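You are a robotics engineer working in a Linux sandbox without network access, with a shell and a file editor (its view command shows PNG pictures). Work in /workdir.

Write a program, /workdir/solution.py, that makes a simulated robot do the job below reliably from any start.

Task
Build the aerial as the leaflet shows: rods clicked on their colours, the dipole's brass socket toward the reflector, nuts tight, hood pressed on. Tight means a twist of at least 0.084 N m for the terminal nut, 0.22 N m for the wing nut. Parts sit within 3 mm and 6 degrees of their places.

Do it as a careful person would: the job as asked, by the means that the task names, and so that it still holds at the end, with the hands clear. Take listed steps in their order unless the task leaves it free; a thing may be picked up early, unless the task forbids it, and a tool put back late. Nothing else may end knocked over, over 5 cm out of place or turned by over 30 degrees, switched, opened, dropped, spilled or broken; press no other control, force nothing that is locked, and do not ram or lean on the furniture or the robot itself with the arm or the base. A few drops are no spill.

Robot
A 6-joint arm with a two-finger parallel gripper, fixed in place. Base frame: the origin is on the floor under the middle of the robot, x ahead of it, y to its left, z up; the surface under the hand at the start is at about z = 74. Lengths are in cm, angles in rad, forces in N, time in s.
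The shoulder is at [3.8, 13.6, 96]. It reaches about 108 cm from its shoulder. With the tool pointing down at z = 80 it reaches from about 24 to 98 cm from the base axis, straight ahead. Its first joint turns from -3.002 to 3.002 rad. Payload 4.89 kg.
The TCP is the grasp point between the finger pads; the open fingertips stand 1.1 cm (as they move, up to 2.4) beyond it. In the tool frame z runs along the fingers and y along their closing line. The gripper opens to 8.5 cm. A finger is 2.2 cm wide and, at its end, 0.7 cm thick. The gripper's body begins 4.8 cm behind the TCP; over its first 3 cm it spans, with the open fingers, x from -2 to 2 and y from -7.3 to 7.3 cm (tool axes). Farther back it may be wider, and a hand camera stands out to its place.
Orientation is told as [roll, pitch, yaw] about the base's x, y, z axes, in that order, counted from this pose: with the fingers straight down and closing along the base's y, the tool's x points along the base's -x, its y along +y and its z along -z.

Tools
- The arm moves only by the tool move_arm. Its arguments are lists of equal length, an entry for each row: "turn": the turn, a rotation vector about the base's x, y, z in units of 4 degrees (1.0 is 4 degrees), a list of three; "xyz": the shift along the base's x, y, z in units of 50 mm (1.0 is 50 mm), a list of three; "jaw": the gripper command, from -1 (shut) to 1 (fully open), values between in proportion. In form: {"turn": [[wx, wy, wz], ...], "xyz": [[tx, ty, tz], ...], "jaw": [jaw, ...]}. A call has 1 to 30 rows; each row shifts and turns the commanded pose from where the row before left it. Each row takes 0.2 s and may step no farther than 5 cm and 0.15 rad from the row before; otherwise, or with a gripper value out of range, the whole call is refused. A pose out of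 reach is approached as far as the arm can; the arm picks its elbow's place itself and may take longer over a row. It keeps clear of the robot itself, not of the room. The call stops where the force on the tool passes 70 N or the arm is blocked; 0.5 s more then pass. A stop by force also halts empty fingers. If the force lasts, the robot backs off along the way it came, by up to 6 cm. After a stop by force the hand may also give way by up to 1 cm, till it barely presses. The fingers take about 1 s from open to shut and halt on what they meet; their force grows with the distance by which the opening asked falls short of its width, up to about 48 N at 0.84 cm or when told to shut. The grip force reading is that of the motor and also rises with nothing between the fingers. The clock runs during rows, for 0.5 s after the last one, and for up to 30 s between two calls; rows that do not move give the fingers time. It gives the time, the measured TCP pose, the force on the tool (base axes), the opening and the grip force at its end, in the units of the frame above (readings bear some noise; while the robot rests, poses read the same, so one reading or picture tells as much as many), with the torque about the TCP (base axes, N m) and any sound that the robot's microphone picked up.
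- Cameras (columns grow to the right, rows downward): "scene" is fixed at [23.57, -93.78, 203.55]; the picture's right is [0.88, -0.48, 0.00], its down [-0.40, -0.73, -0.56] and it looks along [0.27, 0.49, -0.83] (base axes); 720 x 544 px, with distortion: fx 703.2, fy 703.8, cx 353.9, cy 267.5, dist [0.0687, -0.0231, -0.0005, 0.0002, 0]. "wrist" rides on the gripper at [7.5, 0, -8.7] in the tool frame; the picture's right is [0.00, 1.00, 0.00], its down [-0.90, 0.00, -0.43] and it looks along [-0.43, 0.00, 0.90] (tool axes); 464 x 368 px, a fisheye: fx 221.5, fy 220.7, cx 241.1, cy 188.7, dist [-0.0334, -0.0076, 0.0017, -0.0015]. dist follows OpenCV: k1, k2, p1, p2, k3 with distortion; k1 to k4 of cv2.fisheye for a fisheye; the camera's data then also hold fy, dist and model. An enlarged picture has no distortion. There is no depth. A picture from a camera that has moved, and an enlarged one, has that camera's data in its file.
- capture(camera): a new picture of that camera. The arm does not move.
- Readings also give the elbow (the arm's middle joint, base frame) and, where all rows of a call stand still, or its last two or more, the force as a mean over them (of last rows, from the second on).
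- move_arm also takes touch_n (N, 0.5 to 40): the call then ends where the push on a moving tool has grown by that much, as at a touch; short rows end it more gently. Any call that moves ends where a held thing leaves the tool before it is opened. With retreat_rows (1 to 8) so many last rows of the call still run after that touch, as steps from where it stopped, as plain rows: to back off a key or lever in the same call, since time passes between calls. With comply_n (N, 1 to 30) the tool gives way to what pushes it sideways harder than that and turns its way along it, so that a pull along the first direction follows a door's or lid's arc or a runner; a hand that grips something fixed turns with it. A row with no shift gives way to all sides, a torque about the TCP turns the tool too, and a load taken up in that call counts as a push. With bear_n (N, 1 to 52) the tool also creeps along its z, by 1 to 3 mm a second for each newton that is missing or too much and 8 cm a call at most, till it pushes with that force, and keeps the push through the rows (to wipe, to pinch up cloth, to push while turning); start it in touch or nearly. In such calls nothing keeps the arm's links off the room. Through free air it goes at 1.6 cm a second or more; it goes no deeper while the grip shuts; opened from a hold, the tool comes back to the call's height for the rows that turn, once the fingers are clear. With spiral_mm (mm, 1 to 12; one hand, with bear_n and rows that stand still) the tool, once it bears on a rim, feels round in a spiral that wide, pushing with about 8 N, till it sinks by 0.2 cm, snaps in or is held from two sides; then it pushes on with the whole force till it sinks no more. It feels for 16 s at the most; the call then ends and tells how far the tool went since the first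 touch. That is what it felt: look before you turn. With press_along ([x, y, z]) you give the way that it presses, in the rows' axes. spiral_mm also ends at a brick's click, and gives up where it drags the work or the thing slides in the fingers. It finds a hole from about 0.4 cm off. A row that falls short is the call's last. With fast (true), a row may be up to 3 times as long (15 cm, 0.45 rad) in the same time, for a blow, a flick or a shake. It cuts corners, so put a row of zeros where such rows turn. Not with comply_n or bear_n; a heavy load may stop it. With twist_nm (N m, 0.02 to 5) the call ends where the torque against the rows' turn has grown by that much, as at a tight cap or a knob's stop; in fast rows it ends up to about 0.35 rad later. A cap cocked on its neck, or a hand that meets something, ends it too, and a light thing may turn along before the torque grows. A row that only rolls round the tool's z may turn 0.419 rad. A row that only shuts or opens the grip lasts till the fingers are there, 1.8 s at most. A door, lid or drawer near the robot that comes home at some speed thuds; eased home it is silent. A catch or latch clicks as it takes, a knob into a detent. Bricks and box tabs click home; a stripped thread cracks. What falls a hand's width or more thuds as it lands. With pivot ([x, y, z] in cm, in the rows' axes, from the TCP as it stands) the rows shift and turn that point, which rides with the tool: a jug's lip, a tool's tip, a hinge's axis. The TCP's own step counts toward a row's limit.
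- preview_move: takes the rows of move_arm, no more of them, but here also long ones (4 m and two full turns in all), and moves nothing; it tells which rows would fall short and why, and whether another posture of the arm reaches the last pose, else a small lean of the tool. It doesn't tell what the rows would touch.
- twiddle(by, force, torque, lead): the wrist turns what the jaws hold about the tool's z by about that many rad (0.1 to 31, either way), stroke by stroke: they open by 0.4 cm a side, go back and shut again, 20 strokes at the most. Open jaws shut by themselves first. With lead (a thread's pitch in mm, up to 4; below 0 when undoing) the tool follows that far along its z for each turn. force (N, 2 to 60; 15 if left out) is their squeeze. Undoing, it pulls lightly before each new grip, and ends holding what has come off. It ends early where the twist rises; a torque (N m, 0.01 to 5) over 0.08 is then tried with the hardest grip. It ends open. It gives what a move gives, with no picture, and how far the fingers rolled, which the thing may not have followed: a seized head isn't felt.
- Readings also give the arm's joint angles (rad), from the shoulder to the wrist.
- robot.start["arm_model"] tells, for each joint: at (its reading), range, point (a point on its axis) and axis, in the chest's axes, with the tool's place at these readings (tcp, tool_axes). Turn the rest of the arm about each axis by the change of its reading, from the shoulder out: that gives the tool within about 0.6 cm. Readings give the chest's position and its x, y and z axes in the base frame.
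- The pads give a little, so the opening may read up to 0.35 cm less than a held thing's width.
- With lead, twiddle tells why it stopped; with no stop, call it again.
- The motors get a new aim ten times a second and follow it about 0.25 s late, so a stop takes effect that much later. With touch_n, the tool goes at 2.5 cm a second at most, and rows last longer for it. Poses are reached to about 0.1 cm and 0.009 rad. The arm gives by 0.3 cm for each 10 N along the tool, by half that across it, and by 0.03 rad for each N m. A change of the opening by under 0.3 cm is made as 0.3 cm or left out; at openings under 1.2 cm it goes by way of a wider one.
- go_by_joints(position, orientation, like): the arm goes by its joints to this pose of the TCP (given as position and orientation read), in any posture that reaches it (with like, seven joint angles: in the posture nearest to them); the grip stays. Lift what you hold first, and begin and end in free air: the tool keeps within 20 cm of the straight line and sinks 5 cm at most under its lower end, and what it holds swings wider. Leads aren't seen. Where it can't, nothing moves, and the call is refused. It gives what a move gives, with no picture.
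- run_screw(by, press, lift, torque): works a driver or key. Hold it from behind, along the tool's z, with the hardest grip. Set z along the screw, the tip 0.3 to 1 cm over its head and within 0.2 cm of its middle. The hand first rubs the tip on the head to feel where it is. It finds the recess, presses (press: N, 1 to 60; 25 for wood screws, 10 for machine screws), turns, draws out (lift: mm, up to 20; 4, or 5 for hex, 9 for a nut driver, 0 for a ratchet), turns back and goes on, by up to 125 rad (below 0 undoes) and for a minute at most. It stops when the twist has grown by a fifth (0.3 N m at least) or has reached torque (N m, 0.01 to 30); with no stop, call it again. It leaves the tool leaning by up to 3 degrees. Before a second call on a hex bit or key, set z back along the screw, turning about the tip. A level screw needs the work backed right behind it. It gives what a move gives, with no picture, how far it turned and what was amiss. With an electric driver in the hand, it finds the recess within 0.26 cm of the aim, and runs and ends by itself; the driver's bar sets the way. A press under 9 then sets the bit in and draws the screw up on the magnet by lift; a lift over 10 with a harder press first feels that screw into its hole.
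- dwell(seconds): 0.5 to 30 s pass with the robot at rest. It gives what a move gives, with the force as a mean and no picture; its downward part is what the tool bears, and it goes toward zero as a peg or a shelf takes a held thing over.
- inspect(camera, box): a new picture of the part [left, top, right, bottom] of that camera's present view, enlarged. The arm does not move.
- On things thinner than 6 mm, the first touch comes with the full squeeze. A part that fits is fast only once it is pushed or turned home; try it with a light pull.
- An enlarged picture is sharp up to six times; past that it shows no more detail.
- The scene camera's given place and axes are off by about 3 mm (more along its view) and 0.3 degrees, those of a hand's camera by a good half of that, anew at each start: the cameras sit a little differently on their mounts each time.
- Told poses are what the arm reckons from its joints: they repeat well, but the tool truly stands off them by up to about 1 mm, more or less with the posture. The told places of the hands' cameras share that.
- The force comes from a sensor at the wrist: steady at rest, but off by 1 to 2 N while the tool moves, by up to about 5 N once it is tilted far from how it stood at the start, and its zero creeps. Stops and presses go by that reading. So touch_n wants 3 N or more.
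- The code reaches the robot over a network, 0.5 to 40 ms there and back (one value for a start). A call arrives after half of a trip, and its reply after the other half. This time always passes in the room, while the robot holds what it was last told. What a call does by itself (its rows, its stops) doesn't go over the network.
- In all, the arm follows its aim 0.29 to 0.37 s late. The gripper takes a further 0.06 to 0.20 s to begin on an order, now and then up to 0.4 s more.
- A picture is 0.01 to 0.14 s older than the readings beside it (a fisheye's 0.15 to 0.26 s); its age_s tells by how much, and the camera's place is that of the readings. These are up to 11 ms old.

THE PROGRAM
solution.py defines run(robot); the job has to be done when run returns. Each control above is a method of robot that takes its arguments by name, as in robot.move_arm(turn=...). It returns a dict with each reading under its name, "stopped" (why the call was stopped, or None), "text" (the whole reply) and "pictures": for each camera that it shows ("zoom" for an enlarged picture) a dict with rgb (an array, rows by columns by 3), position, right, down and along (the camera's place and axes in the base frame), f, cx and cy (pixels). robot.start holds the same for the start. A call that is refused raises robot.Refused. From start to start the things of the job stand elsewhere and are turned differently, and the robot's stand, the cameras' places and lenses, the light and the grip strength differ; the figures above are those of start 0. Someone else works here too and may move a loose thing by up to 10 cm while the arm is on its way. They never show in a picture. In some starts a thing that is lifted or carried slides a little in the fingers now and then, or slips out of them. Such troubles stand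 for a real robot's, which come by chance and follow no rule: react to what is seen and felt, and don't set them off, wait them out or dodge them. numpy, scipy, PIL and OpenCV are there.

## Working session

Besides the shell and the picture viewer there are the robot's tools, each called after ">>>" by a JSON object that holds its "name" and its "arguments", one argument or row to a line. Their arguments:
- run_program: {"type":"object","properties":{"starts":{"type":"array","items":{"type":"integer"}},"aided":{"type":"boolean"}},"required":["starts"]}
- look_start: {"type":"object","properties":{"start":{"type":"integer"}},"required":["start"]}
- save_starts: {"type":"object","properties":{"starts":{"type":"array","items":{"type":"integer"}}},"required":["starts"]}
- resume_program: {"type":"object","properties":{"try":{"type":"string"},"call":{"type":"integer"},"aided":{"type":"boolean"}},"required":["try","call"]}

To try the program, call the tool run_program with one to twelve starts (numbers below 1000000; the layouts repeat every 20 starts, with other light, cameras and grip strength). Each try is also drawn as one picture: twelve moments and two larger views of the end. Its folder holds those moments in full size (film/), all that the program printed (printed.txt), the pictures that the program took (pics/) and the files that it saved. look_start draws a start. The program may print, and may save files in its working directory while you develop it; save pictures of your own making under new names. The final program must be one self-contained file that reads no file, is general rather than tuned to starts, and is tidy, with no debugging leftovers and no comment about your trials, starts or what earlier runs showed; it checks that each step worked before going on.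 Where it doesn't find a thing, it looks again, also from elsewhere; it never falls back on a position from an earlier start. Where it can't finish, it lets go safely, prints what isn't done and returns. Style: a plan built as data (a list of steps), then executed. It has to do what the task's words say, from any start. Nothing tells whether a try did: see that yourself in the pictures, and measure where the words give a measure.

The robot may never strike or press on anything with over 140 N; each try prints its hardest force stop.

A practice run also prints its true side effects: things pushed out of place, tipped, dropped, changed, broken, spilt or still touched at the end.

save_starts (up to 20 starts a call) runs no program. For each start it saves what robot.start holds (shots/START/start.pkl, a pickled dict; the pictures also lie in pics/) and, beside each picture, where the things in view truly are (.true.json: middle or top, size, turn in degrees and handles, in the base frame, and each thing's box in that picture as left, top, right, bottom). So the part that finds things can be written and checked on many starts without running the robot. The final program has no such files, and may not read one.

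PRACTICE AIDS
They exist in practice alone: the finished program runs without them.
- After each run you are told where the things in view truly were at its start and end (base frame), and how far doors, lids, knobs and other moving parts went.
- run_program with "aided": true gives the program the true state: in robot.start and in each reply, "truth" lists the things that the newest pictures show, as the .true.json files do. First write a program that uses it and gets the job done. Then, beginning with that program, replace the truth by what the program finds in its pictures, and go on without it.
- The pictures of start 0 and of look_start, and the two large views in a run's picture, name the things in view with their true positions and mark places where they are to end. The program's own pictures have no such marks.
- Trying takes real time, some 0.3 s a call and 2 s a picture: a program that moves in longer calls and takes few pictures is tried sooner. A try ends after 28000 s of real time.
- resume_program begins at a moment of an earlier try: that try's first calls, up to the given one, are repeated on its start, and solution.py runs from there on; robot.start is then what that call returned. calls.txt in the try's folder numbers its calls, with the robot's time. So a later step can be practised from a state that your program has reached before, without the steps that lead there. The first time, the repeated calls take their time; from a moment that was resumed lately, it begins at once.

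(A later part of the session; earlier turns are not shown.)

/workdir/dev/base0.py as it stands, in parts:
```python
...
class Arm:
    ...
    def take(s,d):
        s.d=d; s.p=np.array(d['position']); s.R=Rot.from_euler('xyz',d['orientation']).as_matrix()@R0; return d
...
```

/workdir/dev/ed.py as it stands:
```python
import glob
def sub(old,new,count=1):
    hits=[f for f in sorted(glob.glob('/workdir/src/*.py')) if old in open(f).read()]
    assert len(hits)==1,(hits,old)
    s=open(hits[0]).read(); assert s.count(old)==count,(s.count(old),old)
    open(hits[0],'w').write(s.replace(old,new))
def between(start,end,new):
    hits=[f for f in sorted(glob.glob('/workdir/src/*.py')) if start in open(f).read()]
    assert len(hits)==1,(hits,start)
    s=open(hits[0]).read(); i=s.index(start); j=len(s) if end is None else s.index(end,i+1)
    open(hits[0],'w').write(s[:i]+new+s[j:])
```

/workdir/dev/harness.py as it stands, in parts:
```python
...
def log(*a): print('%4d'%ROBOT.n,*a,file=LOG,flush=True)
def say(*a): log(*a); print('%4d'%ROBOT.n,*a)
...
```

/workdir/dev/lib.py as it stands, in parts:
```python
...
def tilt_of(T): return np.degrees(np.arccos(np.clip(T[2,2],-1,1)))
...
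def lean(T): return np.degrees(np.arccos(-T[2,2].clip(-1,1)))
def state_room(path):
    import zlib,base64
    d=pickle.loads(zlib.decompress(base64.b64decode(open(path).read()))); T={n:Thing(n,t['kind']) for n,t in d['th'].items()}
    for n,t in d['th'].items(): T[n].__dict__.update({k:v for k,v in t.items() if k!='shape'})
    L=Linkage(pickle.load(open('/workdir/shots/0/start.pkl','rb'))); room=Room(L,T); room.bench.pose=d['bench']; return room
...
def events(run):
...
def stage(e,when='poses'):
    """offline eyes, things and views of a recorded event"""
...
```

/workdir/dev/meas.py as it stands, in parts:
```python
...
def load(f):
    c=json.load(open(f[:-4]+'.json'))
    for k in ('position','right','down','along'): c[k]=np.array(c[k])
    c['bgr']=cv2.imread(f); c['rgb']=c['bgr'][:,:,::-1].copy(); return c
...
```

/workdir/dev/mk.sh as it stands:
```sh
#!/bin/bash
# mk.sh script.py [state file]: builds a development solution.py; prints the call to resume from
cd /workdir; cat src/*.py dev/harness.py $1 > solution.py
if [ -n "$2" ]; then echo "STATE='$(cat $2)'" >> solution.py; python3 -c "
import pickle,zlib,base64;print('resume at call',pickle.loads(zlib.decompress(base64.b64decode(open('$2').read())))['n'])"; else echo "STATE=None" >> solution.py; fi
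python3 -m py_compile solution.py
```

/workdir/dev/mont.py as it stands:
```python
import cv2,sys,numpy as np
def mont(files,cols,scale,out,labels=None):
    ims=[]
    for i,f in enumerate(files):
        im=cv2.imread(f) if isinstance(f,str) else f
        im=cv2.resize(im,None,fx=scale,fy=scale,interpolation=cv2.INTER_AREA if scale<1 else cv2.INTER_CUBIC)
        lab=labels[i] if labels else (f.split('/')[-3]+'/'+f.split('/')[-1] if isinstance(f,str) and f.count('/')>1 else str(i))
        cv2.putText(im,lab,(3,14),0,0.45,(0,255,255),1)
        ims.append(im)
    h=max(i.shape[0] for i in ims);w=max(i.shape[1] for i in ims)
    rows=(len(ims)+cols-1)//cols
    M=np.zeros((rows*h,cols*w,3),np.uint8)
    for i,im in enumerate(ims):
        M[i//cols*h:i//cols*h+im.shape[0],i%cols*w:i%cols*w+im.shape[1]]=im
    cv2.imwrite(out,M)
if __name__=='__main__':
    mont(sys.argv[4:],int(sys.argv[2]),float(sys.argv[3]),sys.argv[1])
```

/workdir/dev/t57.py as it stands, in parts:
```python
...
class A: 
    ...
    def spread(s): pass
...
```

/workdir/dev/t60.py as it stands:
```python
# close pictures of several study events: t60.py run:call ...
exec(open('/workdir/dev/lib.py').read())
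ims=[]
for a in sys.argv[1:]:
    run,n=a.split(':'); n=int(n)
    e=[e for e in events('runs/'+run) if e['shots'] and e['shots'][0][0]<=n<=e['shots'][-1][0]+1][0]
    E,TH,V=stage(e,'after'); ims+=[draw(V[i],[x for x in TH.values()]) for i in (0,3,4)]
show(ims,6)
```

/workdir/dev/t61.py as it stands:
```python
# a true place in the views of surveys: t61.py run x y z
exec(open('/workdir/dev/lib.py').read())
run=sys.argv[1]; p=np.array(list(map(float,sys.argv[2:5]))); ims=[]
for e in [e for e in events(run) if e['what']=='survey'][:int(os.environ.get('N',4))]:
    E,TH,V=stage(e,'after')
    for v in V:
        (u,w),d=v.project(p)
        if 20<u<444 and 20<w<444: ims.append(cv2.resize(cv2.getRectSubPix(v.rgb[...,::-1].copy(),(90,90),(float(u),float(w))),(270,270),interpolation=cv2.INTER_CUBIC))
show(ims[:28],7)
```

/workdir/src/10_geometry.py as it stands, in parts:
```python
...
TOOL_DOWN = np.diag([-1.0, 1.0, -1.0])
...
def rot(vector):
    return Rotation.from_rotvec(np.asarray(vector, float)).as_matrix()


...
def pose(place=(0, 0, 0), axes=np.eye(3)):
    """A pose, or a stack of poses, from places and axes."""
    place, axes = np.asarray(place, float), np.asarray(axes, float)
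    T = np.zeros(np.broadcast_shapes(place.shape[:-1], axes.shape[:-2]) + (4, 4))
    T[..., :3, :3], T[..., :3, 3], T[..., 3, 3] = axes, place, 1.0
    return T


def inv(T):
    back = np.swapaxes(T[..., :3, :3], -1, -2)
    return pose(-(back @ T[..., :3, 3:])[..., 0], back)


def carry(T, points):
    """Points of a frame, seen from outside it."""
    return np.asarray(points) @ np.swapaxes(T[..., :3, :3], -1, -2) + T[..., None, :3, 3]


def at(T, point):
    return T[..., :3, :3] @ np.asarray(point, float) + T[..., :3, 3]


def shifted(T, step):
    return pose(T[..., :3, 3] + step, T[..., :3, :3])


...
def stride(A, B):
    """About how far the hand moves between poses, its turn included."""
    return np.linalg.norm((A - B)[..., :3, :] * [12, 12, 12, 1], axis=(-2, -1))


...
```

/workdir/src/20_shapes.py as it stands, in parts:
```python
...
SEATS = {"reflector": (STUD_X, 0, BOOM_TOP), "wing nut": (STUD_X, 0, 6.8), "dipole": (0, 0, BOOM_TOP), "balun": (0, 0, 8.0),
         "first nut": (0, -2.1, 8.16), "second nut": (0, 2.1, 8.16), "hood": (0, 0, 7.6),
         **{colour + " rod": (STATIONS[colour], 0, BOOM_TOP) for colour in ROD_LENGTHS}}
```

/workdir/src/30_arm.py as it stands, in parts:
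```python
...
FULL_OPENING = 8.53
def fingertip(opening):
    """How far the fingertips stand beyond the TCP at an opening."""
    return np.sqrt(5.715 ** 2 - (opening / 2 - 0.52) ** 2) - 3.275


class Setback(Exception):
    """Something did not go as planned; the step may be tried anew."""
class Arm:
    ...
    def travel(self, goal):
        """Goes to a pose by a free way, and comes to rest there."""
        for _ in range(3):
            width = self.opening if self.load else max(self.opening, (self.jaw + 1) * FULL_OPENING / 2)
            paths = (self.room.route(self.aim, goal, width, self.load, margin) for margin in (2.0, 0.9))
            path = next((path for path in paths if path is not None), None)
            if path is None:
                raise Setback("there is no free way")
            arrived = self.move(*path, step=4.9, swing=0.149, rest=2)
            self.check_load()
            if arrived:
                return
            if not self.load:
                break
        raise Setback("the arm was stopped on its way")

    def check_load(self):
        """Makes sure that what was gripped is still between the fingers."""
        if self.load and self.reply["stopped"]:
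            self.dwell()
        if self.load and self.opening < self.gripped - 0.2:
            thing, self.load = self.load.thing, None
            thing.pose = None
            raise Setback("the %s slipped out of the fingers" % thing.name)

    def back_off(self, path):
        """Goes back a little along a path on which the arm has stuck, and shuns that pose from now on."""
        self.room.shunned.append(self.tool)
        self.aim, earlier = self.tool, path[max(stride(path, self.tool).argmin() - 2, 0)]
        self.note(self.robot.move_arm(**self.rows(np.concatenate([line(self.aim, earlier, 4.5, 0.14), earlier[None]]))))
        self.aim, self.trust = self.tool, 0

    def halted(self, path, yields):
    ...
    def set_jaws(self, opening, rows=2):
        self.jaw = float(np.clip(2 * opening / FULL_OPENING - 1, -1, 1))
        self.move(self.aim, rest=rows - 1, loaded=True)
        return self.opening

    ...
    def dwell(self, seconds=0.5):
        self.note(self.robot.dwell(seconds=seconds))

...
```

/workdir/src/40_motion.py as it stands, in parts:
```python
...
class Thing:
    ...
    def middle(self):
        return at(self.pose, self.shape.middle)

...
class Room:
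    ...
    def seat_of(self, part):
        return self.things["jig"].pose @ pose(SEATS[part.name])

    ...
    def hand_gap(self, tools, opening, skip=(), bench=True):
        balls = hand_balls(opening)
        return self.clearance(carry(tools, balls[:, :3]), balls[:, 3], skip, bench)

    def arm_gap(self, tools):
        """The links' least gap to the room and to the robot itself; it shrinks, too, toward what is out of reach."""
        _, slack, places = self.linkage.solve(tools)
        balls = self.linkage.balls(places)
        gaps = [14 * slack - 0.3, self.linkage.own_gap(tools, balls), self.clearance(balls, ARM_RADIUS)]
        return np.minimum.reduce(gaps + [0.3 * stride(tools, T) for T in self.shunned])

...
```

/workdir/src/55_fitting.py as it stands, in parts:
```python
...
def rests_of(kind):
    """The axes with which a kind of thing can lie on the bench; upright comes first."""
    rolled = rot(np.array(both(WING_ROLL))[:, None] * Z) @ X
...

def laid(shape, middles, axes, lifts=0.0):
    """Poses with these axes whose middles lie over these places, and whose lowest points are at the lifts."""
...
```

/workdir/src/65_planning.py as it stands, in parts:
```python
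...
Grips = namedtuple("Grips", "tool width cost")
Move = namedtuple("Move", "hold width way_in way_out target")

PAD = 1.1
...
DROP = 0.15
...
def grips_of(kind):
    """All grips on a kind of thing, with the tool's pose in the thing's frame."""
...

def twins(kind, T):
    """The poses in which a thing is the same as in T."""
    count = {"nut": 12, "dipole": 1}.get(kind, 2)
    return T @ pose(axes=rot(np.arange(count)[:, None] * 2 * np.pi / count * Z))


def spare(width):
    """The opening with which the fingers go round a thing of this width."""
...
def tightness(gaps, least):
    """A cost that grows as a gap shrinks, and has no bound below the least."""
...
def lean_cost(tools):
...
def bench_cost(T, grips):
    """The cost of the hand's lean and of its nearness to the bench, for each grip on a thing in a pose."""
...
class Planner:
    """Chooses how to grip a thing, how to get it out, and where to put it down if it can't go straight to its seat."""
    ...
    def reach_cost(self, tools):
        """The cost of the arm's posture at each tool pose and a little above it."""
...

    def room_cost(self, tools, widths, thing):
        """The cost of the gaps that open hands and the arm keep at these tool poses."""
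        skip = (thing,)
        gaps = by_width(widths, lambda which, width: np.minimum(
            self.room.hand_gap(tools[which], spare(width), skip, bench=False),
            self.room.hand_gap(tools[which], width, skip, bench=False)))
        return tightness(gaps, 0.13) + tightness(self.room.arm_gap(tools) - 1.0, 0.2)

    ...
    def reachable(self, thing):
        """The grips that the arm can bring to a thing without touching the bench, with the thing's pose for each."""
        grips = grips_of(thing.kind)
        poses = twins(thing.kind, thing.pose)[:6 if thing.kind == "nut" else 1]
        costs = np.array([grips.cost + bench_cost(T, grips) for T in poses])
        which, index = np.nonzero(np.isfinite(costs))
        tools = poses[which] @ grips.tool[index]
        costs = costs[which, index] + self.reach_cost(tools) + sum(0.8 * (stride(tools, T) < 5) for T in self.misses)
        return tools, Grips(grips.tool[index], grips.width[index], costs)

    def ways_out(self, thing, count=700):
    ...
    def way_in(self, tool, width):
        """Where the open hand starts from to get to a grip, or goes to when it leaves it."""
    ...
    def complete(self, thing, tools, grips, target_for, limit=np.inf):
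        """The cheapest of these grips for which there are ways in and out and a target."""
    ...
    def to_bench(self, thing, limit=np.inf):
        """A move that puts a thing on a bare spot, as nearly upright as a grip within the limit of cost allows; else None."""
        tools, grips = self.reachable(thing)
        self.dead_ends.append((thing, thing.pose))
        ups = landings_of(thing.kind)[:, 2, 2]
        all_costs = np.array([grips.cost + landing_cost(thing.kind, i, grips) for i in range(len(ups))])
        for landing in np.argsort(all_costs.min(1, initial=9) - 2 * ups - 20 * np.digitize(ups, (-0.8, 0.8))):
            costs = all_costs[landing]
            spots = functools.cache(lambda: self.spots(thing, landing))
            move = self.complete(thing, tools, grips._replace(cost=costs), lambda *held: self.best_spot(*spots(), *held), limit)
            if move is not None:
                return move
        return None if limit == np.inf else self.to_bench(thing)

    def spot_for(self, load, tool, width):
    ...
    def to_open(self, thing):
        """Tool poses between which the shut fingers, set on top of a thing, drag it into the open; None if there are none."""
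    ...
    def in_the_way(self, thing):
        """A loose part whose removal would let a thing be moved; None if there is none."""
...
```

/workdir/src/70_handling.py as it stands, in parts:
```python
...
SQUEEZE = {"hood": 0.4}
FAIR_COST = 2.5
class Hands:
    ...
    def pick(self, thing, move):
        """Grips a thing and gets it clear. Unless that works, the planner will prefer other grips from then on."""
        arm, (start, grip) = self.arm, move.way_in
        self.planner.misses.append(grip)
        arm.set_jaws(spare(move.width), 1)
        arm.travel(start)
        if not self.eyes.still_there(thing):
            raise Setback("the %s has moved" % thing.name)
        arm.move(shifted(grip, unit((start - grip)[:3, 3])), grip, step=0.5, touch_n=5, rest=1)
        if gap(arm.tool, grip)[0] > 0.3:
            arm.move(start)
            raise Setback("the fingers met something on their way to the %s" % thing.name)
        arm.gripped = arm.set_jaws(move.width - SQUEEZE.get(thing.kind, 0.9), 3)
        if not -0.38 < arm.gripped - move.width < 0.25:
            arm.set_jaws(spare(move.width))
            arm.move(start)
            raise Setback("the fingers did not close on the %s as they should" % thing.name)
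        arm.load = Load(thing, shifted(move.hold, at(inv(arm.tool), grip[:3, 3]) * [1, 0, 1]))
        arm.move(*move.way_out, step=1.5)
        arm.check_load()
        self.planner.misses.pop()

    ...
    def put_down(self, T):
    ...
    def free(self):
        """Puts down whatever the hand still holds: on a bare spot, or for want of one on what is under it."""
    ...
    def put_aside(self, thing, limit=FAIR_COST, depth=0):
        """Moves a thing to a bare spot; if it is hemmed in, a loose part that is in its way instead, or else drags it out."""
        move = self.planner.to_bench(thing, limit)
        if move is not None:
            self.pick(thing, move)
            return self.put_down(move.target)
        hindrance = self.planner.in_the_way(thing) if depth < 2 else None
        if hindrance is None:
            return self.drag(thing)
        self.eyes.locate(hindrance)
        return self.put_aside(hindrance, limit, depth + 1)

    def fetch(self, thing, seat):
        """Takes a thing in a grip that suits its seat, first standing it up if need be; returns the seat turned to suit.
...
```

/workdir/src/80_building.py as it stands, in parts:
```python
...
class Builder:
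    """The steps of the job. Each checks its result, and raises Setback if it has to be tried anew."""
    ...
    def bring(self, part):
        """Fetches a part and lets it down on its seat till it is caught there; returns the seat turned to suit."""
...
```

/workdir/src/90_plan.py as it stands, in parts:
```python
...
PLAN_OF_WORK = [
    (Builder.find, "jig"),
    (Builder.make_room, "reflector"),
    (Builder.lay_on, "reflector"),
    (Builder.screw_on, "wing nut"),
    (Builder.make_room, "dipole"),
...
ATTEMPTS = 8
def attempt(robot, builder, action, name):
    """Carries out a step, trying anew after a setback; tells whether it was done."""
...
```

View /workdir/tmp/m1.png

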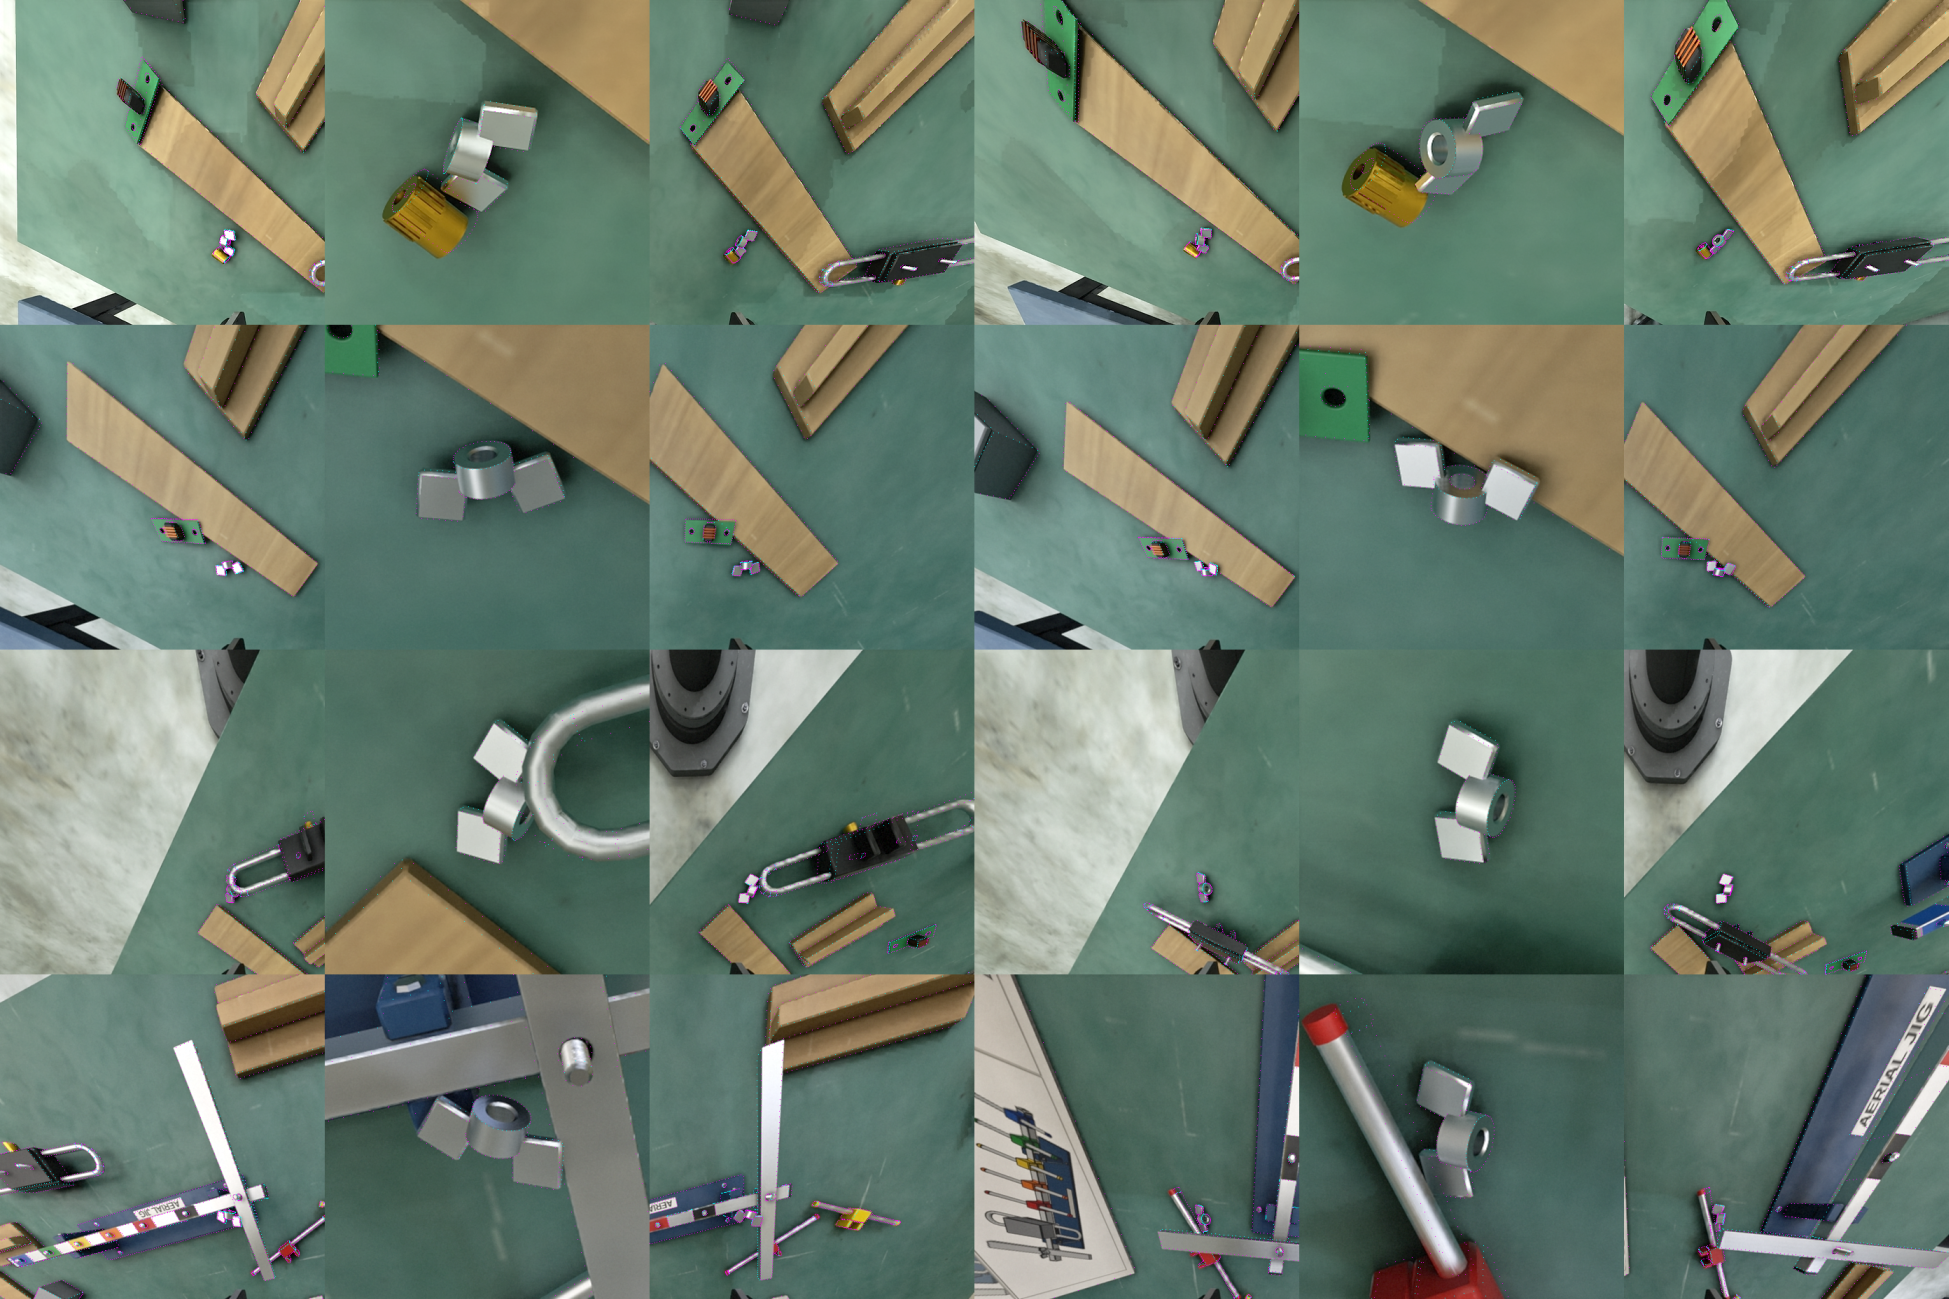

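```bash
cd /workdir && sed -i 's/(u,w),d=v.project(p)/u,w=v.project(p[None])[0][0]/' dev/t61.py && timeout 200 python3 dev/t61.py runs/054_start110 55 -7.1 75.3 && cp tmp/m1.png tmp/m2.png; timeout 200 python3 dev/t60.py 054_start107:637 054_start107:649 054_start107:670 054_start107:686; python3 -c "
import cv2;i=cv2.imread('/workdir/tmp/m1.png');cv2.imwrite('/workdir/tmp/m1.png',cv2.resize(i,None,fx=.7,fy=.7,interpolation=cv2.INTER_AREA))
i=cv2.imread('/workdir/tmp/m2.png');cv2.imwrite('/workdir/tmp/m2.png',cv2.resize(i,None,fx=.6,fy=.6,interpolation=cv2.INTER_AREA))"
```

```text
(no output)
```

View /workdir/tmp/m2.png

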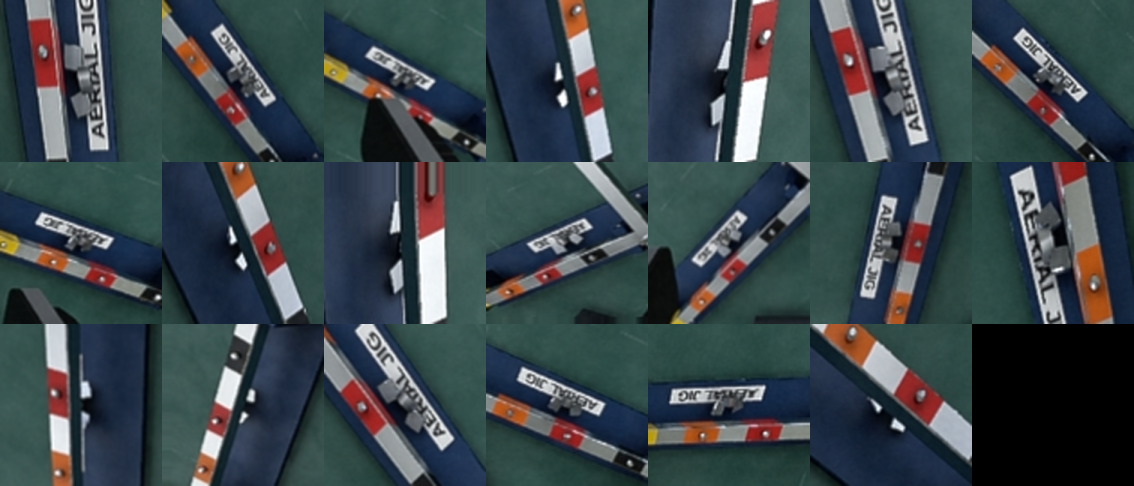

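View /workdir/tmp/m1.png

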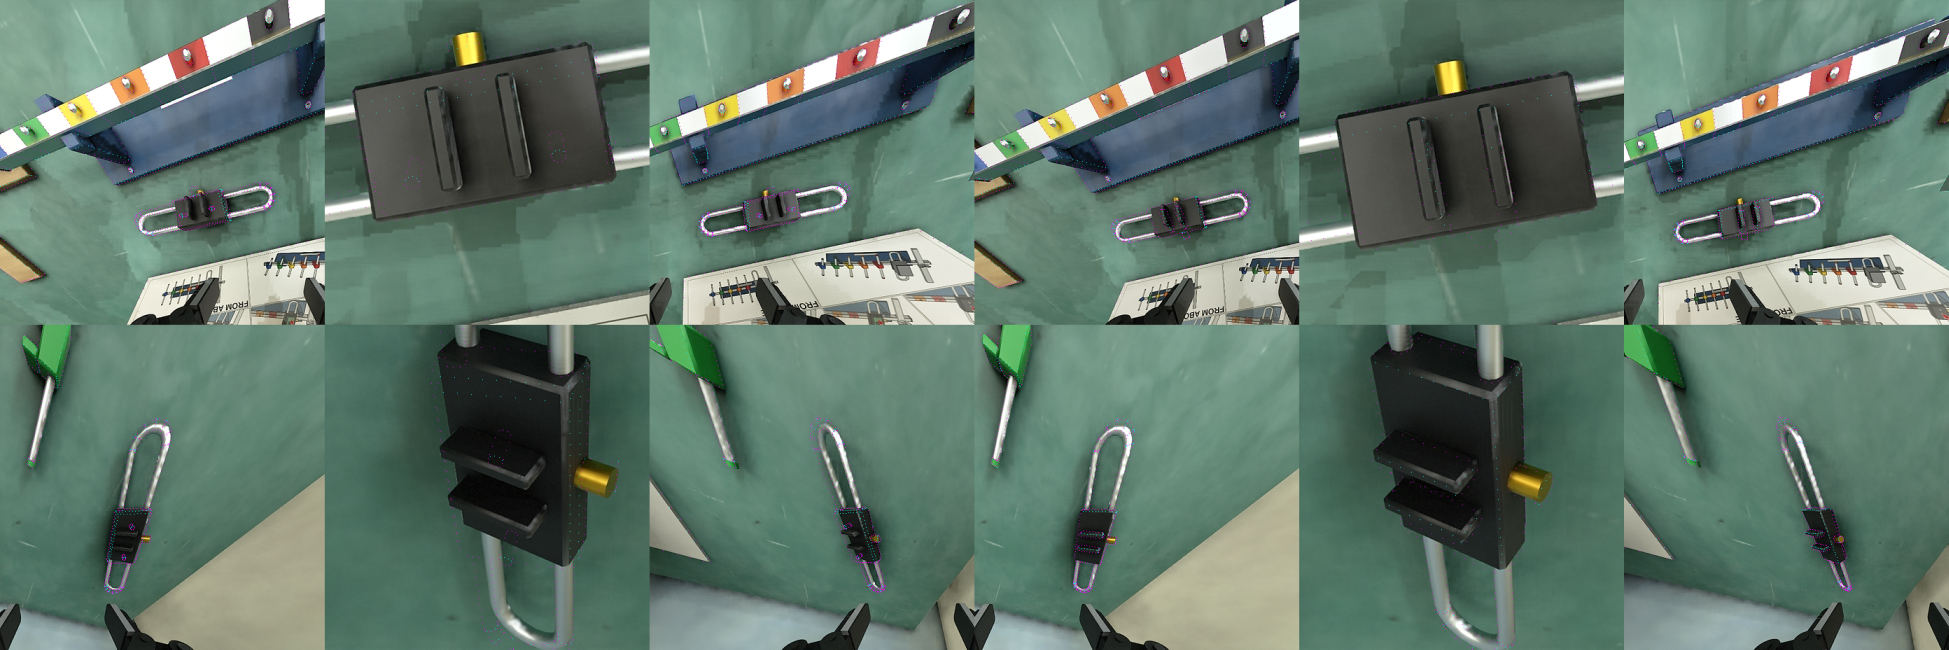

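```bash
cd /workdir
cat > dev/t62.py <<'EOF'
exec(open('/workdir/dev/lib.py').read())
np.set_printoptions(precision=2,suppress=True,linewidth=200)
e=[e for e in events('runs/054_start103') if e['what']=='study' and e['n']>200][0]
E,TH,V=stage(e,'after'); room=E.room; room.linkage=state_room('runs/054_start103/state_01.txt').linkage; P=Planner(room); t=TH['reflector']; seat=room.seat_of(t)
print('seat',seat[:3,3],seat[:3,0])
tools,g=P.reachable(t); ok=np.isfinite(g.cost+lean_cost(g.tool)); print(len(ok),ok.sum(),np.unique(g.width[ok]))
G=g.tool[ok]; W=g.width[ok]
print('pick leans',np.unique([round(lean(T)) for T in tools[ok]]),'cost',np.sort(g.cost[ok])[:5])
for T in twins('reflector',seat):
    S=T@G; print('reach',np.isfinite(P.reach_cost(S)).sum(),'hand',np.sort(room.hand_gap(S,spare(2.52),(t,),bench=False))[::-max(len(S)//8,1)],'arm',np.sort(room.arm_gap(S))[::-max(len(S)//8,1)],'z',S[0,:3,2])
allg=grips_of('reflector'); T=laid(t.shape,np.zeros(3),rests_of('reflector')[1]); 
c0=bench_cost(T,allg)+allg.cost
for deg in (0,10,15,20,25,30,40):
  for sg in (1,-1):
    c=c0+bench_cost(laid(t.shape,np.zeros(3),rot(sg*np.radians(deg)*Y),DROP),allg); i=c.argmin(); print(sg*deg,np.isfinite(c).sum(),c[i].round(2),allg.width[i],round(lean(T@allg.tool[i])))
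EOF
timeout 200 python3 dev/t62.py
```

```text
seat [81.2  37.71 79.99] [ 0. -1.  0.]
5481 448 [2.52]
pick leans [25 30 35 40 45 50] cost [1.76 1.77 1.77 1.78 1.79]
reach 448 hand [ 0.04  0.04 -0.35 -0.89 -0.91 -1.09 -1.59 -2.08] arm [3. 3. 3. 3. 3. 3. 3. 3.] z [-0.    0.64 -0.77]
reach 0 hand [0.99 0.99 0.99 0.99 0.99 0.99 0.99 0.99] arm [-0.79 -0.79 -0.79 -0.79 -0.79 -1.5  -3.22 -5.36] z [-0.   -0.64 -0.77]
0 0 inf 1.8000000000000054 90
0 0 inf 1.8000000000000054 90
10 0 inf 1.8000000000000054 90
-10 0 inf 1.8000000000000054 90
15 0 inf 1.8000000000000054 90
-15 0 inf 1.8000000000000054 90
20 2 4.34 2.52 50
-20 0 inf 1.8000000000000054 90
25 340 2.66 0.8000000000000053 0
-25 0 inf 1.8000000000000054 90
30 2372 1.28 0.8000000000000053 0
-30 0 inf 1.8000000000000054 90
40 3213 0.91 0.8000000000000053 0
-40 0 inf 1.8000000000000054 90
```

```bash
cd /workdir && cat > dev/t63.py <<'EOF'
# leaning seat of the reflector, in all layouts for which a state exists
exec(open('/workdir/dev/lib.py').read())
np.set_printoptions(precision=2,suppress=True,linewidth=200)
seen={}
for f in sorted(glob.glob('runs/0[45]*/state_00.txt')): seen[int(f.split('start')[1].split('/')[0])%20]=f
allg=grips_of('reflector')
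for n,f in sorted(seen.items()):
    room=state_room(f); P=Planner(room); t=room.things['reflector']; seat=room.seat_of(t)
    for x in room.things.values():
        if x.name in SEATS: x.pose=None
    ok=np.isfinite(bench_cost(laid(t.shape,np.zeros(3),rests_of('reflector')[1]),allg)+lean_cost(allg.tool)); G=allg.tool[ok]; W=allg.width[ok]
    print(n,seat[:2,3],seat[:2,0],[[np.isfinite(P.reach_cost(T@G)+P.room_cost(shifted(T@G,h*Z),W,t)).sum().item() for h in (0,.25)] for T in twins('reflector',seat)])
EOF
timeout 300 python3 dev/t63.py
```

```text
0 [66.19 12.86] [ 0. -1.] [[240, 240], [0, 0]]
1 [30.68 41.61] [ 0.71 -0.71] [[159, 174], [0, 0]]
2 [61.23 12.75] [ 0. -1.] [[240, 240], [0, 0]]
3 [81.2  37.71] [ 0. -1.] [[0, 0], [0, 0]]
4 [56.39  7.73] [ 0. -1.] [[134, 134], [0, 0]]
5 [71.28 37.93] [ 0. -1.] [[139, 139], [0, 0]]
6 [61.27  7.89] [ 0. -1.] [[150, 160], [0, 0]]
7 [44.77 41.86] [ 0.71 -0.71] [[151, 152], [0, 0]]
8 [56.37  2.88] [-0. -1.] [[257, 258], [0, 0]]
9 [66.11  7.81] [ 0. -1.] [[187, 189], [0, 0]]
10 [56.37  7.81] [-0. -1.] [[239, 240], [0, 0]]
11 [56.14  7.77] [ 0. -1.] [[240, 240], [0, 0]]
12 [56.26  7.67] [-0. -1.] [[240, 240], [0, 0]]
13 [56.21  2.8 ] [ 0. -1.] [[180, 194], [0, 0]]
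14 [44.95 48.76] [ 0.71 -0.71] [[258, 258], [0, 0]]
15 [51.2   7.93] [-0. -1.] [[240, 240], [0, 0]]
16 [ 62.92 -37.93] [-0.71 -0.71] [[190, 226], [0, 0]]
17 [51.35 12.86] [ 0. -1.] [[176, 181], [0, 0]]
18 [56.16  2.78] [ 0. -1.] [[258, 258], [0, 0]]
19 [56.18  2.73] [ 0. -1.] [[116, 129], [0, 0]]
```

```bash
cd /workdir && awk '$1>=234 && $1<=246' runs/054_start112/log.txt | cut -c1-200; sed -n '236,246p' runs/054_start112/calls.txt; grep -h "slipped" runs/04[2-9]*/log.txt runs/05[04]*/log.txt | awk '{print $5,$6,$(NF-3),$(NF-2),$(NF-1),$NF}' | sort | uniq | head -90 | column -c 200
```

```text
 234 study wing nut True [71.6 -30.5 74.8] tilt 0 lift -0.00 
 234 pick wing nut w3.70 lean 0/0 hold [0.00 0.00 2.10] out [0.0 0.0 3.0] to [56.3 7.7 80.8] tilt 0
 240   gripped 3.66
 241 SETBACK the wing nut slipped out of the fingers op [4.74, 3.66, 3.66, 3.4]
236 328.8 s move_arm
237 328.8 s inspect
238 331.1 s move_arm
239 332.7 s move_arm
240 333.7 s move_arm
241 337.7 s move_arm
242 339.2 s move_arm
243 340.4 s move_arm
244 342.4 s move_arm
245 344.6 s move_arm
246 346.3 s move_armbash: column: command not found
```

```bash
cd /workdir; grep -h "slipped" runs/04[2-9]*/log.txt runs/05[04]*/log.txt | sed 's/.*SETBACK the //; s/slipped out of the fingers op//' | sort | paste - - - | head -40; python3 -m py_compile <(cat src/*.py) && echo ok
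```

```text
balun  [2.81, 1.82, 1.82, 0.96]	balun  [2.85, 1.8, 1.8, 0.95]	blue rod  [2.0, 2.0, 1.12, 1.12]
blue rod  [2.56, 2.56, 1.6, 1.6]	blue rod  [2.57, 2.57, 1.58, 1.58]	blue rod  [2.96, 2.0, 2.0, 1.08]
blue rod  [2.97, 2.0, 2.0, 1.08]	blue rod  [3.46, 2.57, 2.57, 1.55]	blue rod  [3.6, 2.56, 2.56, 1.6]
blue rod  [3.95, 3.0, 3.0, 2.08]	dipole  [5.19, 4.2, 4.2, 3.32]	dipole  [5.2, 4.28, 4.28, 3.24]
dipole  [5.21, 4.19, 4.19, 3.33]	dipole  [5.21, 4.24, 4.24, 3.36]	first nut  [1.28, 1.28, 0.4, 0.4]
first nut  [2.27, 1.27, 1.27, 0.35]	first nut  [2.28, 1.2, 1.2, 0.48]	first nut  [2.28, 1.29, 1.29, 0.36]
green rod  [2.56, 2.56, 1.57, 1.57]	green rod  [2.56, 2.56, None, 1.89]	green rod  [3.0, 2.0, 2.0, 1.07]
green rod  [3.04, 2.01, 2.01, 1.09]	green rod  [3.56, 2.55, 2.55, 1.61]	green rod  [4.04, 3.0, 3.0, 2.04]
hood  [4.2, 4.2, 3.64, 3.64]	hood  [5.21, 4.19, 4.19, 3.8]	hood  [5.24, 4.2, 4.2, 3.81]
hood  [5.24, 4.2, 4.2, 3.84]	orange rod  [2.55, 2.55, 1.65, 1.65]	orange rod  [3.0, 2.01, 2.01, 1.09]
orange rod  [3.52, 2.55, 2.55, 1.61]	orange rod  [3.55, 2.55, 2.55, 1.55]	red rod  [2.55, 2.35, 1.6, 1.6]
red rod  [3.0, 2.0, 2.0, 1.08]	red rod  [3.49, 2.56, 2.56, 1.6]	red rod  [3.52, 2.55, 2.55, 1.55]
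red rod  [3.53, 2.57, 2.57, 1.55]	red rod  [4.03, 3.0, 3.0, 2.07]	reflector  [0.8, 0.8, 0.0, 0.0]
reflector  [1.8, 1.8, 0.8, 0.8]	reflector  [1.83, 0.81, 0.0, 0.0]	reflector  [2.57, 2.51, 1.55, 1.55]
reflector  [2.57, 2.57, 1.61, 1.61]	reflector  [2.77, 1.81, 1.81, 0.96]	reflector  [2.79, 1.8, 1.8, 0.97]
reflector  [2.8, 1.81, 1.81, 0.92]	reflector  [2.8, 1.81, 1.81, 0.97]	reflector  [2.83, 1.81, 1.81, 0.92]
reflector  [None, 2.84, 1.55, 0.92]	second nut  [2.29, 1.28, 1.28, 0.35]	second nut  [2.31, 1.29, 1.29, 0.36]
second nut  [2.32, 1.28, 1.28, 0.4]	second nut  [2.35, 1.27, 1.27, 0.35]	wing nut  [3.64, 3.64, 2.68, 2.68]
wing nut  [3.67, 3.67, 2.75, 2.75]	wing nut  [3.72, 3.72, 2.56, 2.84]	wing nut  [4.68, 3.72, 3.72, 2.75]
wing nut  [4.69, 3.72, 3.72, 2.84]	wing nut  [4.72, 3.67, 3.67, 2.83]	wing nut  [4.72, 3.72, 3.72, 2.76]
wing nut  [4.72, 3.72, 3.72, 2.83]	wing nut  [4.72, 3.72, 3.72, 2.83]	wing nut  [4.72, 3.73, 3.73, 2.81]
wing nut  [4.72, 3.73, 3.73, 2.85]	wing nut  [4.73, 3.72, 3.72, 2.76]	wing nut  [4.74, 3.66, 3.66, 3.4]
wing nut  [None, 4.72, 3.72, 3.32]	yellow rod  [2.01, 2.01, 1.09, 1.09]	yellow rod  [2.97, 2.0, 2.0, 1.08]
yellow rod  [2.97, 2.01, 1.09, 1.09]	yellow rod  [3.0, 2.0, 2.0, 1.07]	
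```

```bash
cd /workdir && cat > tmp/e1.py <<'EOF'
import sys; sys.path.insert(0,'/workdir/dev')
from ed import *
sub('''Move = namedtuple("Move", "hold width way_in way_out target")
''','''Move = namedtuple("Move", "hold width way_in way_out target rough", defaults=[False])
''')
sub('''def twins(kind, T):''','''def rough_grips(thing):
    """Tool poses that shut on a small thing from any side, leaving it to turn between the fingers as it will; and these grips."""
    hull = carry(thing.pose, thing.shape.hull) - thing.middle()
    choices = itertools.product(spread(np.pi, np.pi / 12), spread(0.9, 0.15), spread(0.9, 0.2), (0.2, 0.45))
    yaw, lean, side, lift = np.array(list(choices)).T
    axes = rot(yaw[:, None] * Z) @ TOOL_DOWN @ rot(lean[:, None] * Y)
    reaches = axes[:, :, 1] @ hull.T
    widths = np.ceil(4 * np.ptp(reaches, axis=1)) / 4
    depths = (hull[:, 2].min() + lift + PAD * np.abs(axes[:, 2, 0]) - side * axes[:, 2, 0]) / axes[:, 2, 2]
    offsets = np.c_[side, (reaches.max(1) + reaches.min(1)) / 2, depths - fingertip(1.0)]
    tools = pose(thing.middle(), axes) @ pose(offsets)
    return tools, Grips(inv(thing.pose) @ tools, widths, np.abs(side) + 0.1 * widths + 2 * tightness(depths, 0.1) + lean_cost(tools))


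def twins(kind, T):''')
sub('''        costs = costs[which, index] + self.reach_cost(tools) + sum(0.8 * (stride(tools, T) < 5) for T in self.misses)
        return tools, Grips(grips.tool[index], grips.width[index], costs)
''','''        return tools, Grips(grips.tool[index], grips.width[index], costs[which, index] + self.pick_cost(tools))
''')
sub('''    def room_cost(self, tools, widths, thing):''','''    def pick_cost(self, tools):
        """The cost of the arm's posture, and more where a grip has failed before."""
        return self.reach_cost(tools) + sum(0.8 * (stride(tools, T) < 5) for T in self.misses)

    def room_cost(self, tools, widths, thing):''')
sub('''        return None if limit == np.inf else self.to_bench(thing)
''','''        if limit < np.inf:
            return self.to_bench(thing)
        return self.anyhow(thing) if thing.kind.endswith("nut") else None

    def anyhow(self, thing):
        """A move that gets a thing out in a rough grip; None if there is none."""
        tools, grips = rough_grips(thing)
        costs = grips.cost + self.pick_cost(tools) + self.room_cost(tools, 0.3 * grips.width, thing)
        move = self.complete(thing, tools, grips._replace(cost=costs), lambda *held: thing.pose)
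        return move and move._replace(rough=True)
''')
sub('''        arm.gripped = arm.set_jaws(move.width - SQUEEZE.get(thing.kind, 0.9), 3)
        if not -0.38 < arm.gripped - move.width < 0.25:
''','''        arm.gripped = arm.set_jaws(0 if move.rough else move.width - SQUEEZE.get(thing.kind, 0.9), 3)
        if not (0.25 if move.rough else move.width - 0.38) < arm.gripped < move.width + 0.25:
''')
sub('''            return self.put_down(move.target)
''','''            return self.free() if move.rough else self.put_down(move.target)
''')
between('    def check_load(self):','    def back_off(','''    def check_load(self):
        """Makes sure that what was gripped is still between the fingers, and in the same way."""
        if self.load and (self.reply["stopped"] or self.opening < self.gripped - 0.2):
            self.dwell()
        if self.load and self.opening < self.gripped - 0.2:
            thing, self.gripped = self.load.thing, self.opening
            if self.opening > self.asked() + 0.25:
                raise Setback("the %s has turned in the fingers" % thing.name)
            thing.pose = self.load = None
            raise Setback("the %s slipped out of the fingers" % thing.name)

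    def asked(self):
        """The opening that the fingers have been told to take."""
        return (self.jaw + 1) * FULL_OPENING / 2

''')
sub("max(self.opening, (self.jaw + 1) * FULL_OPENING / 2)","max(self.opening, self.asked())")
EOF
python3 tmp/e1.py; sed -n '/^def pose/,/^def inv/p' src/10_geometry.py; cat > dev/t64.py <<'EOF'
# what the planner does at recorded studies: t64.py run:call ...
exec(open('/workdir/dev/lib.py').read())
np.set_printoptions(precision=2,suppress=True,linewidth=200)
for a in sys.argv[1:]:
    run,n=a.split(':'); n=int(n); run='runs/'+run
    e=[e for e in events(run) if e['shots'] and e['shots'][0][0]<=n<=e['shots'][-1][0]+1][0]
    E,TH,V=stage(e,'after'); room=E.room; room.linkage=state_room(run+'/state_00.txt').linkage; P=Planner(room); t=TH[e['name']]; t0=time.time()
    m=P.to_bench(t,FAIR_COST); h=m is None and P.in_the_way(t)
    print(a,t.name,'tilt %d'%tilt_of(t.pose),m and ('rough' if m.rough else 'exact',m.width,round(lean(m.way_in[1])),at(m.hold,t.shape.middle),'closing',m.hold[1,:3]),h and h.name,m is None and not h and P.to_open(t) is not None and 'drag','%.1fs'%(time.time()-t0),flush=True)
EOF
timeout 400 python3 dev/t64.py 054_start107:256 054_start107:304 054_start108:153 054_start108:237 054_start108:360 054_start109:259 054_start109:190 054_start112:379 054_start112:403 050_start107:210
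```

```text
def pose(place=(0, 0, 0), axes=np.eye(3)):
    """A pose, or a stack of poses, from places and axes."""
    place, axes = np.asarray(place, float), np.asarray(axes, float)
    T = np.zeros(np.broadcast_shapes(place.shape[:-1], axes.shape[:-2]) + (4, 4))
    T[..., :3, :3], T[..., :3, 3], T[..., 3, 3] = axes, place, 1.0
    return T


def inv(T):
054_start107:256 wing nut tilt 90 ('rough', np.float64(2.75), 4, array([-0.2 , -0.06,  2.02]), 'closing', array([ 0.45, -0.13,  0.89])) False False 1.2s
054_start107:304 wing nut tilt 119 ('rough', np.float64(2.5), 4, array([-0.2 , -0.05,  2.13]), 'closing', array([ 0.35, -0.47,  0.81])) False False 1.3s
054_start108:153 wing nut tilt 90 ('rough', np.float64(3.5), 4, array([-0.  , -0.1 ,  2.05]), 'closing', array([-0.74,  0.  ,  0.67])) False False 1.3s
054_start108:237 wing nut tilt 84 None balun False 1.4s
054_start108:360 wing nut tilt 89 ('rough', np.float64(3.5), 4, array([0.6 , 0.1 , 2.23]), 'closing', array([-0.72, -0.22, -0.65])) False False 0.8s
054_start109:259 wing nut tilt 119 ('rough', np.float64(3.0), 4, array([0.8 , 0.08, 2.09]), 'closing', array([-0.59,  0.4 , -0.7 ])) False False 4.3s
054_start109:190 wing nut tilt 119 ('rough', np.float64(2.0), 4, array([-0.  , -0.09,  2.15]), 'closing', array([-0.11,  0.5 , -0.86])) False False 3.0s
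054_start112:379 wing nut tilt 95 ('rough', np.float64(3.0), 4, array([ 0.4 , -0.07,  2.21]), 'closing', array([ 0.56, -0.07,  0.83])) False False 6.4s
054_start112:403 wing nut tilt 119 None red rod False 2.4s
050_start107:210 wing nut tilt 85 ('exact', np.float64(1.66), 20, array([-0.18, -0.  ,  2.33]), 'closing', array([ 0., -0., -1.])) False False 0.9s
```

```bash
cd /workdir && cat > dev/at.py <<'EOF'
# at.py run call [script]: builds a dev solution that goes on from the end of the recorded study nearest to that call
exec(open('/workdir/dev/lib.py').read())
import zlib,base64,subprocess
run,n='runs/'+sys.argv[1],int(sys.argv[2])
e=[e for e in events(run) if e['what'] in('study','survey') and e['shots'] and e['shots'][0][0]<=n<=e['shots'][-1][0]+1][0]
calls={int(l.split()[0]):l.split()[-1] for l in open(run+'/calls.txt')}; k=e['shots'][-1][0]
while calls[k]!='move_arm': k-=1
d=max((d for d in map(state_of,glob.glob(run+'/state_*.txt')) if d['n']<=k),key=lambda d:(d['n'],d['own']['step']))
for name,t in d['th'].items(): t.update(pose=e['after'][name],built=name in e['built'],missed=[])
d['a'].update(tool=e['tool'],aim=e['tool'],trust=0,jaw=1.0,load=None,opening=8.53); d['n']=k
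open('tmp/state.txt','wb').write(base64.b64encode(zlib.compress(pickle.dumps(d))))
subprocess.run(['dev/mk.sh',sys.argv[3] if len(sys.argv)>3 else 'dev/fetch.py','tmp/state.txt'])
EOF
cat > dev/fetch.py <<'EOF'
# the pending step, but only till its part is brought to the seat
def script(B):
    action,name=PLAN_OF_WORK[B.step]; global ATTEMPTS; ATTEMPTS=4
    say('RESULT',attempt(ROBOT,B,(lambda B,t:B.bring(t)) if name in SEATS and action is not Builder.make_room else action,name),name)
EOF
timeout 100 python3 dev/at.py 054_start109 259
```

```text
resume at call 257
```

>>> {"name": "resume_program", "arguments": {
  "try": "054_start109",
  "call": 257
}}

```text
start 109: the program ran to its end; ended at 458 s after 61 calls; force stops 0; side effects: wj wing nut is still touched; picture: runs/055_start109/film.png
truly, at the start (base frame, cm): reflector bar middle [72.1, -20.4, 75.0], turned 118.0 degrees; balun board middle [75.0, -32.6, 74.6], turned 165.0 degrees; wing nut middle [54.9, -32.7, 74.7], turned -26.0 degrees; folded dipole middle [56.7, -45.4, 76.4], turned 120.0 degrees; terminal nut middle [81.7, -37.4, 74.6], turned 139.0 degrees; terminal nut middle [68.7, -58.3, 74.6], turned -47.0 degrees; weather hood middle [74.0, -60.1, 75.4], turned 180.0 degrees; director rod middle [63.5, 11.0, 75.0], turned -84.0 degrees; director rod middle [63.2, 37.1, 75.0], turned -55.0 degrees; director rod middle [77.2, 25.3, 75.0], turned -18.0 degrees; director rod middle [71.8, -2.3, 75.0], turned 65.0 degrees; director rod middle [61.8, 27.3, 75.0], turned 162.0 degrees
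truly, at the end (base frame, cm): reflector bar middle [66.3, 7.8, 79.8], turned 90.0 degrees; balun board middle [75.0, -32.6, 74.6], turned 165.0 degrees; wing nut middle [66.3, 7.8, 82.3], turned -90.0 degrees; folded dipole middle [54.6, -35.7, 75.7], turned -29.0 degrees; terminal nut middle [81.7, -37.4, 74.6], turned 139.0 degrees; terminal nut middle [68.7, -58.3, 74.6], turned -47.0 degrees; weather hood middle [74.0, -60.1, 75.4], turned 180.0 degrees; director rod middle [54.9, 41.0, 75.0], turned -45.0 degrees; director rod middle [63.2, 37.1, 75.0], turned -55.0 degrees; director rod middle [77.2, 25.3, 75.0], turned -18.0 degrees; director rod middle [60.4, -12.9, 76.6], turned -122.0 degrees; director rod middle [61.8, 27.3, 75.0], turned 162.0 degrees; long batten middle [70.6, 26.4, 75.2], turned -90.0 degrees; leaflet middle [97.2, -5.8, 87.3], turned -83.0 degrees
 318 RESULT True wing nut
```

```bash
cd /workdir && cat > dev/last.sh <<'EOF'
#!/bin/bash
# the newest run's log, without the plain calls
cd /workdir; r=$(ls -d runs/* | tail -1); echo $r; grep -v "^ *[0-9]* *move_arm" $r/log.txt | cut -c1-${W:-150} | head -${1:-40}
EOF
chmod +x dev/last.sh; dev/last.sh; timeout 100 python3 dev/at.py 054_start108 237
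```

```text
runs/055_start109
 266 study wing nut True [50.0 -46.1 74.6] tilt 119 lift 0.00 
 266 pick wing nut w3.00 lean 4/4 hold [0.80 0.08 2.09] out [-1.5 -0.4 2.6] to [50.7 -45.8 75.0] tilt 119
 272   gripped 1.4
 286 study wing nut True [48.3 -22.1 74.6] tilt 120 lift -0.00 
 286 pick wing nut w3.70 lean 55/36 hold [-0.45 -0.00 2.18] out [-0.0 -0.0 3.0] to [48.6 -24.7 74.3] tilt 28
 292   gripped 3.72
 294   in_hand wing nut near [0.02 -0.07 0.00][-0.0 -0.0 0.0] 0.37 far [0.09 -0.04 0.15][0.0 -0.0 -0.0] 0.66 
 307 study wing nut True [48.2 -24.6 74.8] tilt 0 lift 0.00 
 307 pick wing nut w3.70 lean 0/0 hold [0.00 0.00 2.10] out [0.0 0.0 3.0] to [66.1 7.8 80.8] tilt 0
 313   gripped 3.68
 315   in_hand wing nut near [0.03 -0.03 0.00][-0.0 -0.0 0.0] 0.49 far [-0.03 -0.02 0.09][-0.0 0.2 -0.0] 0.58 
 318   brought wing nut [-0.04 0.08 0.63]
 318 RESULT True wing nut
resume at call 235
```

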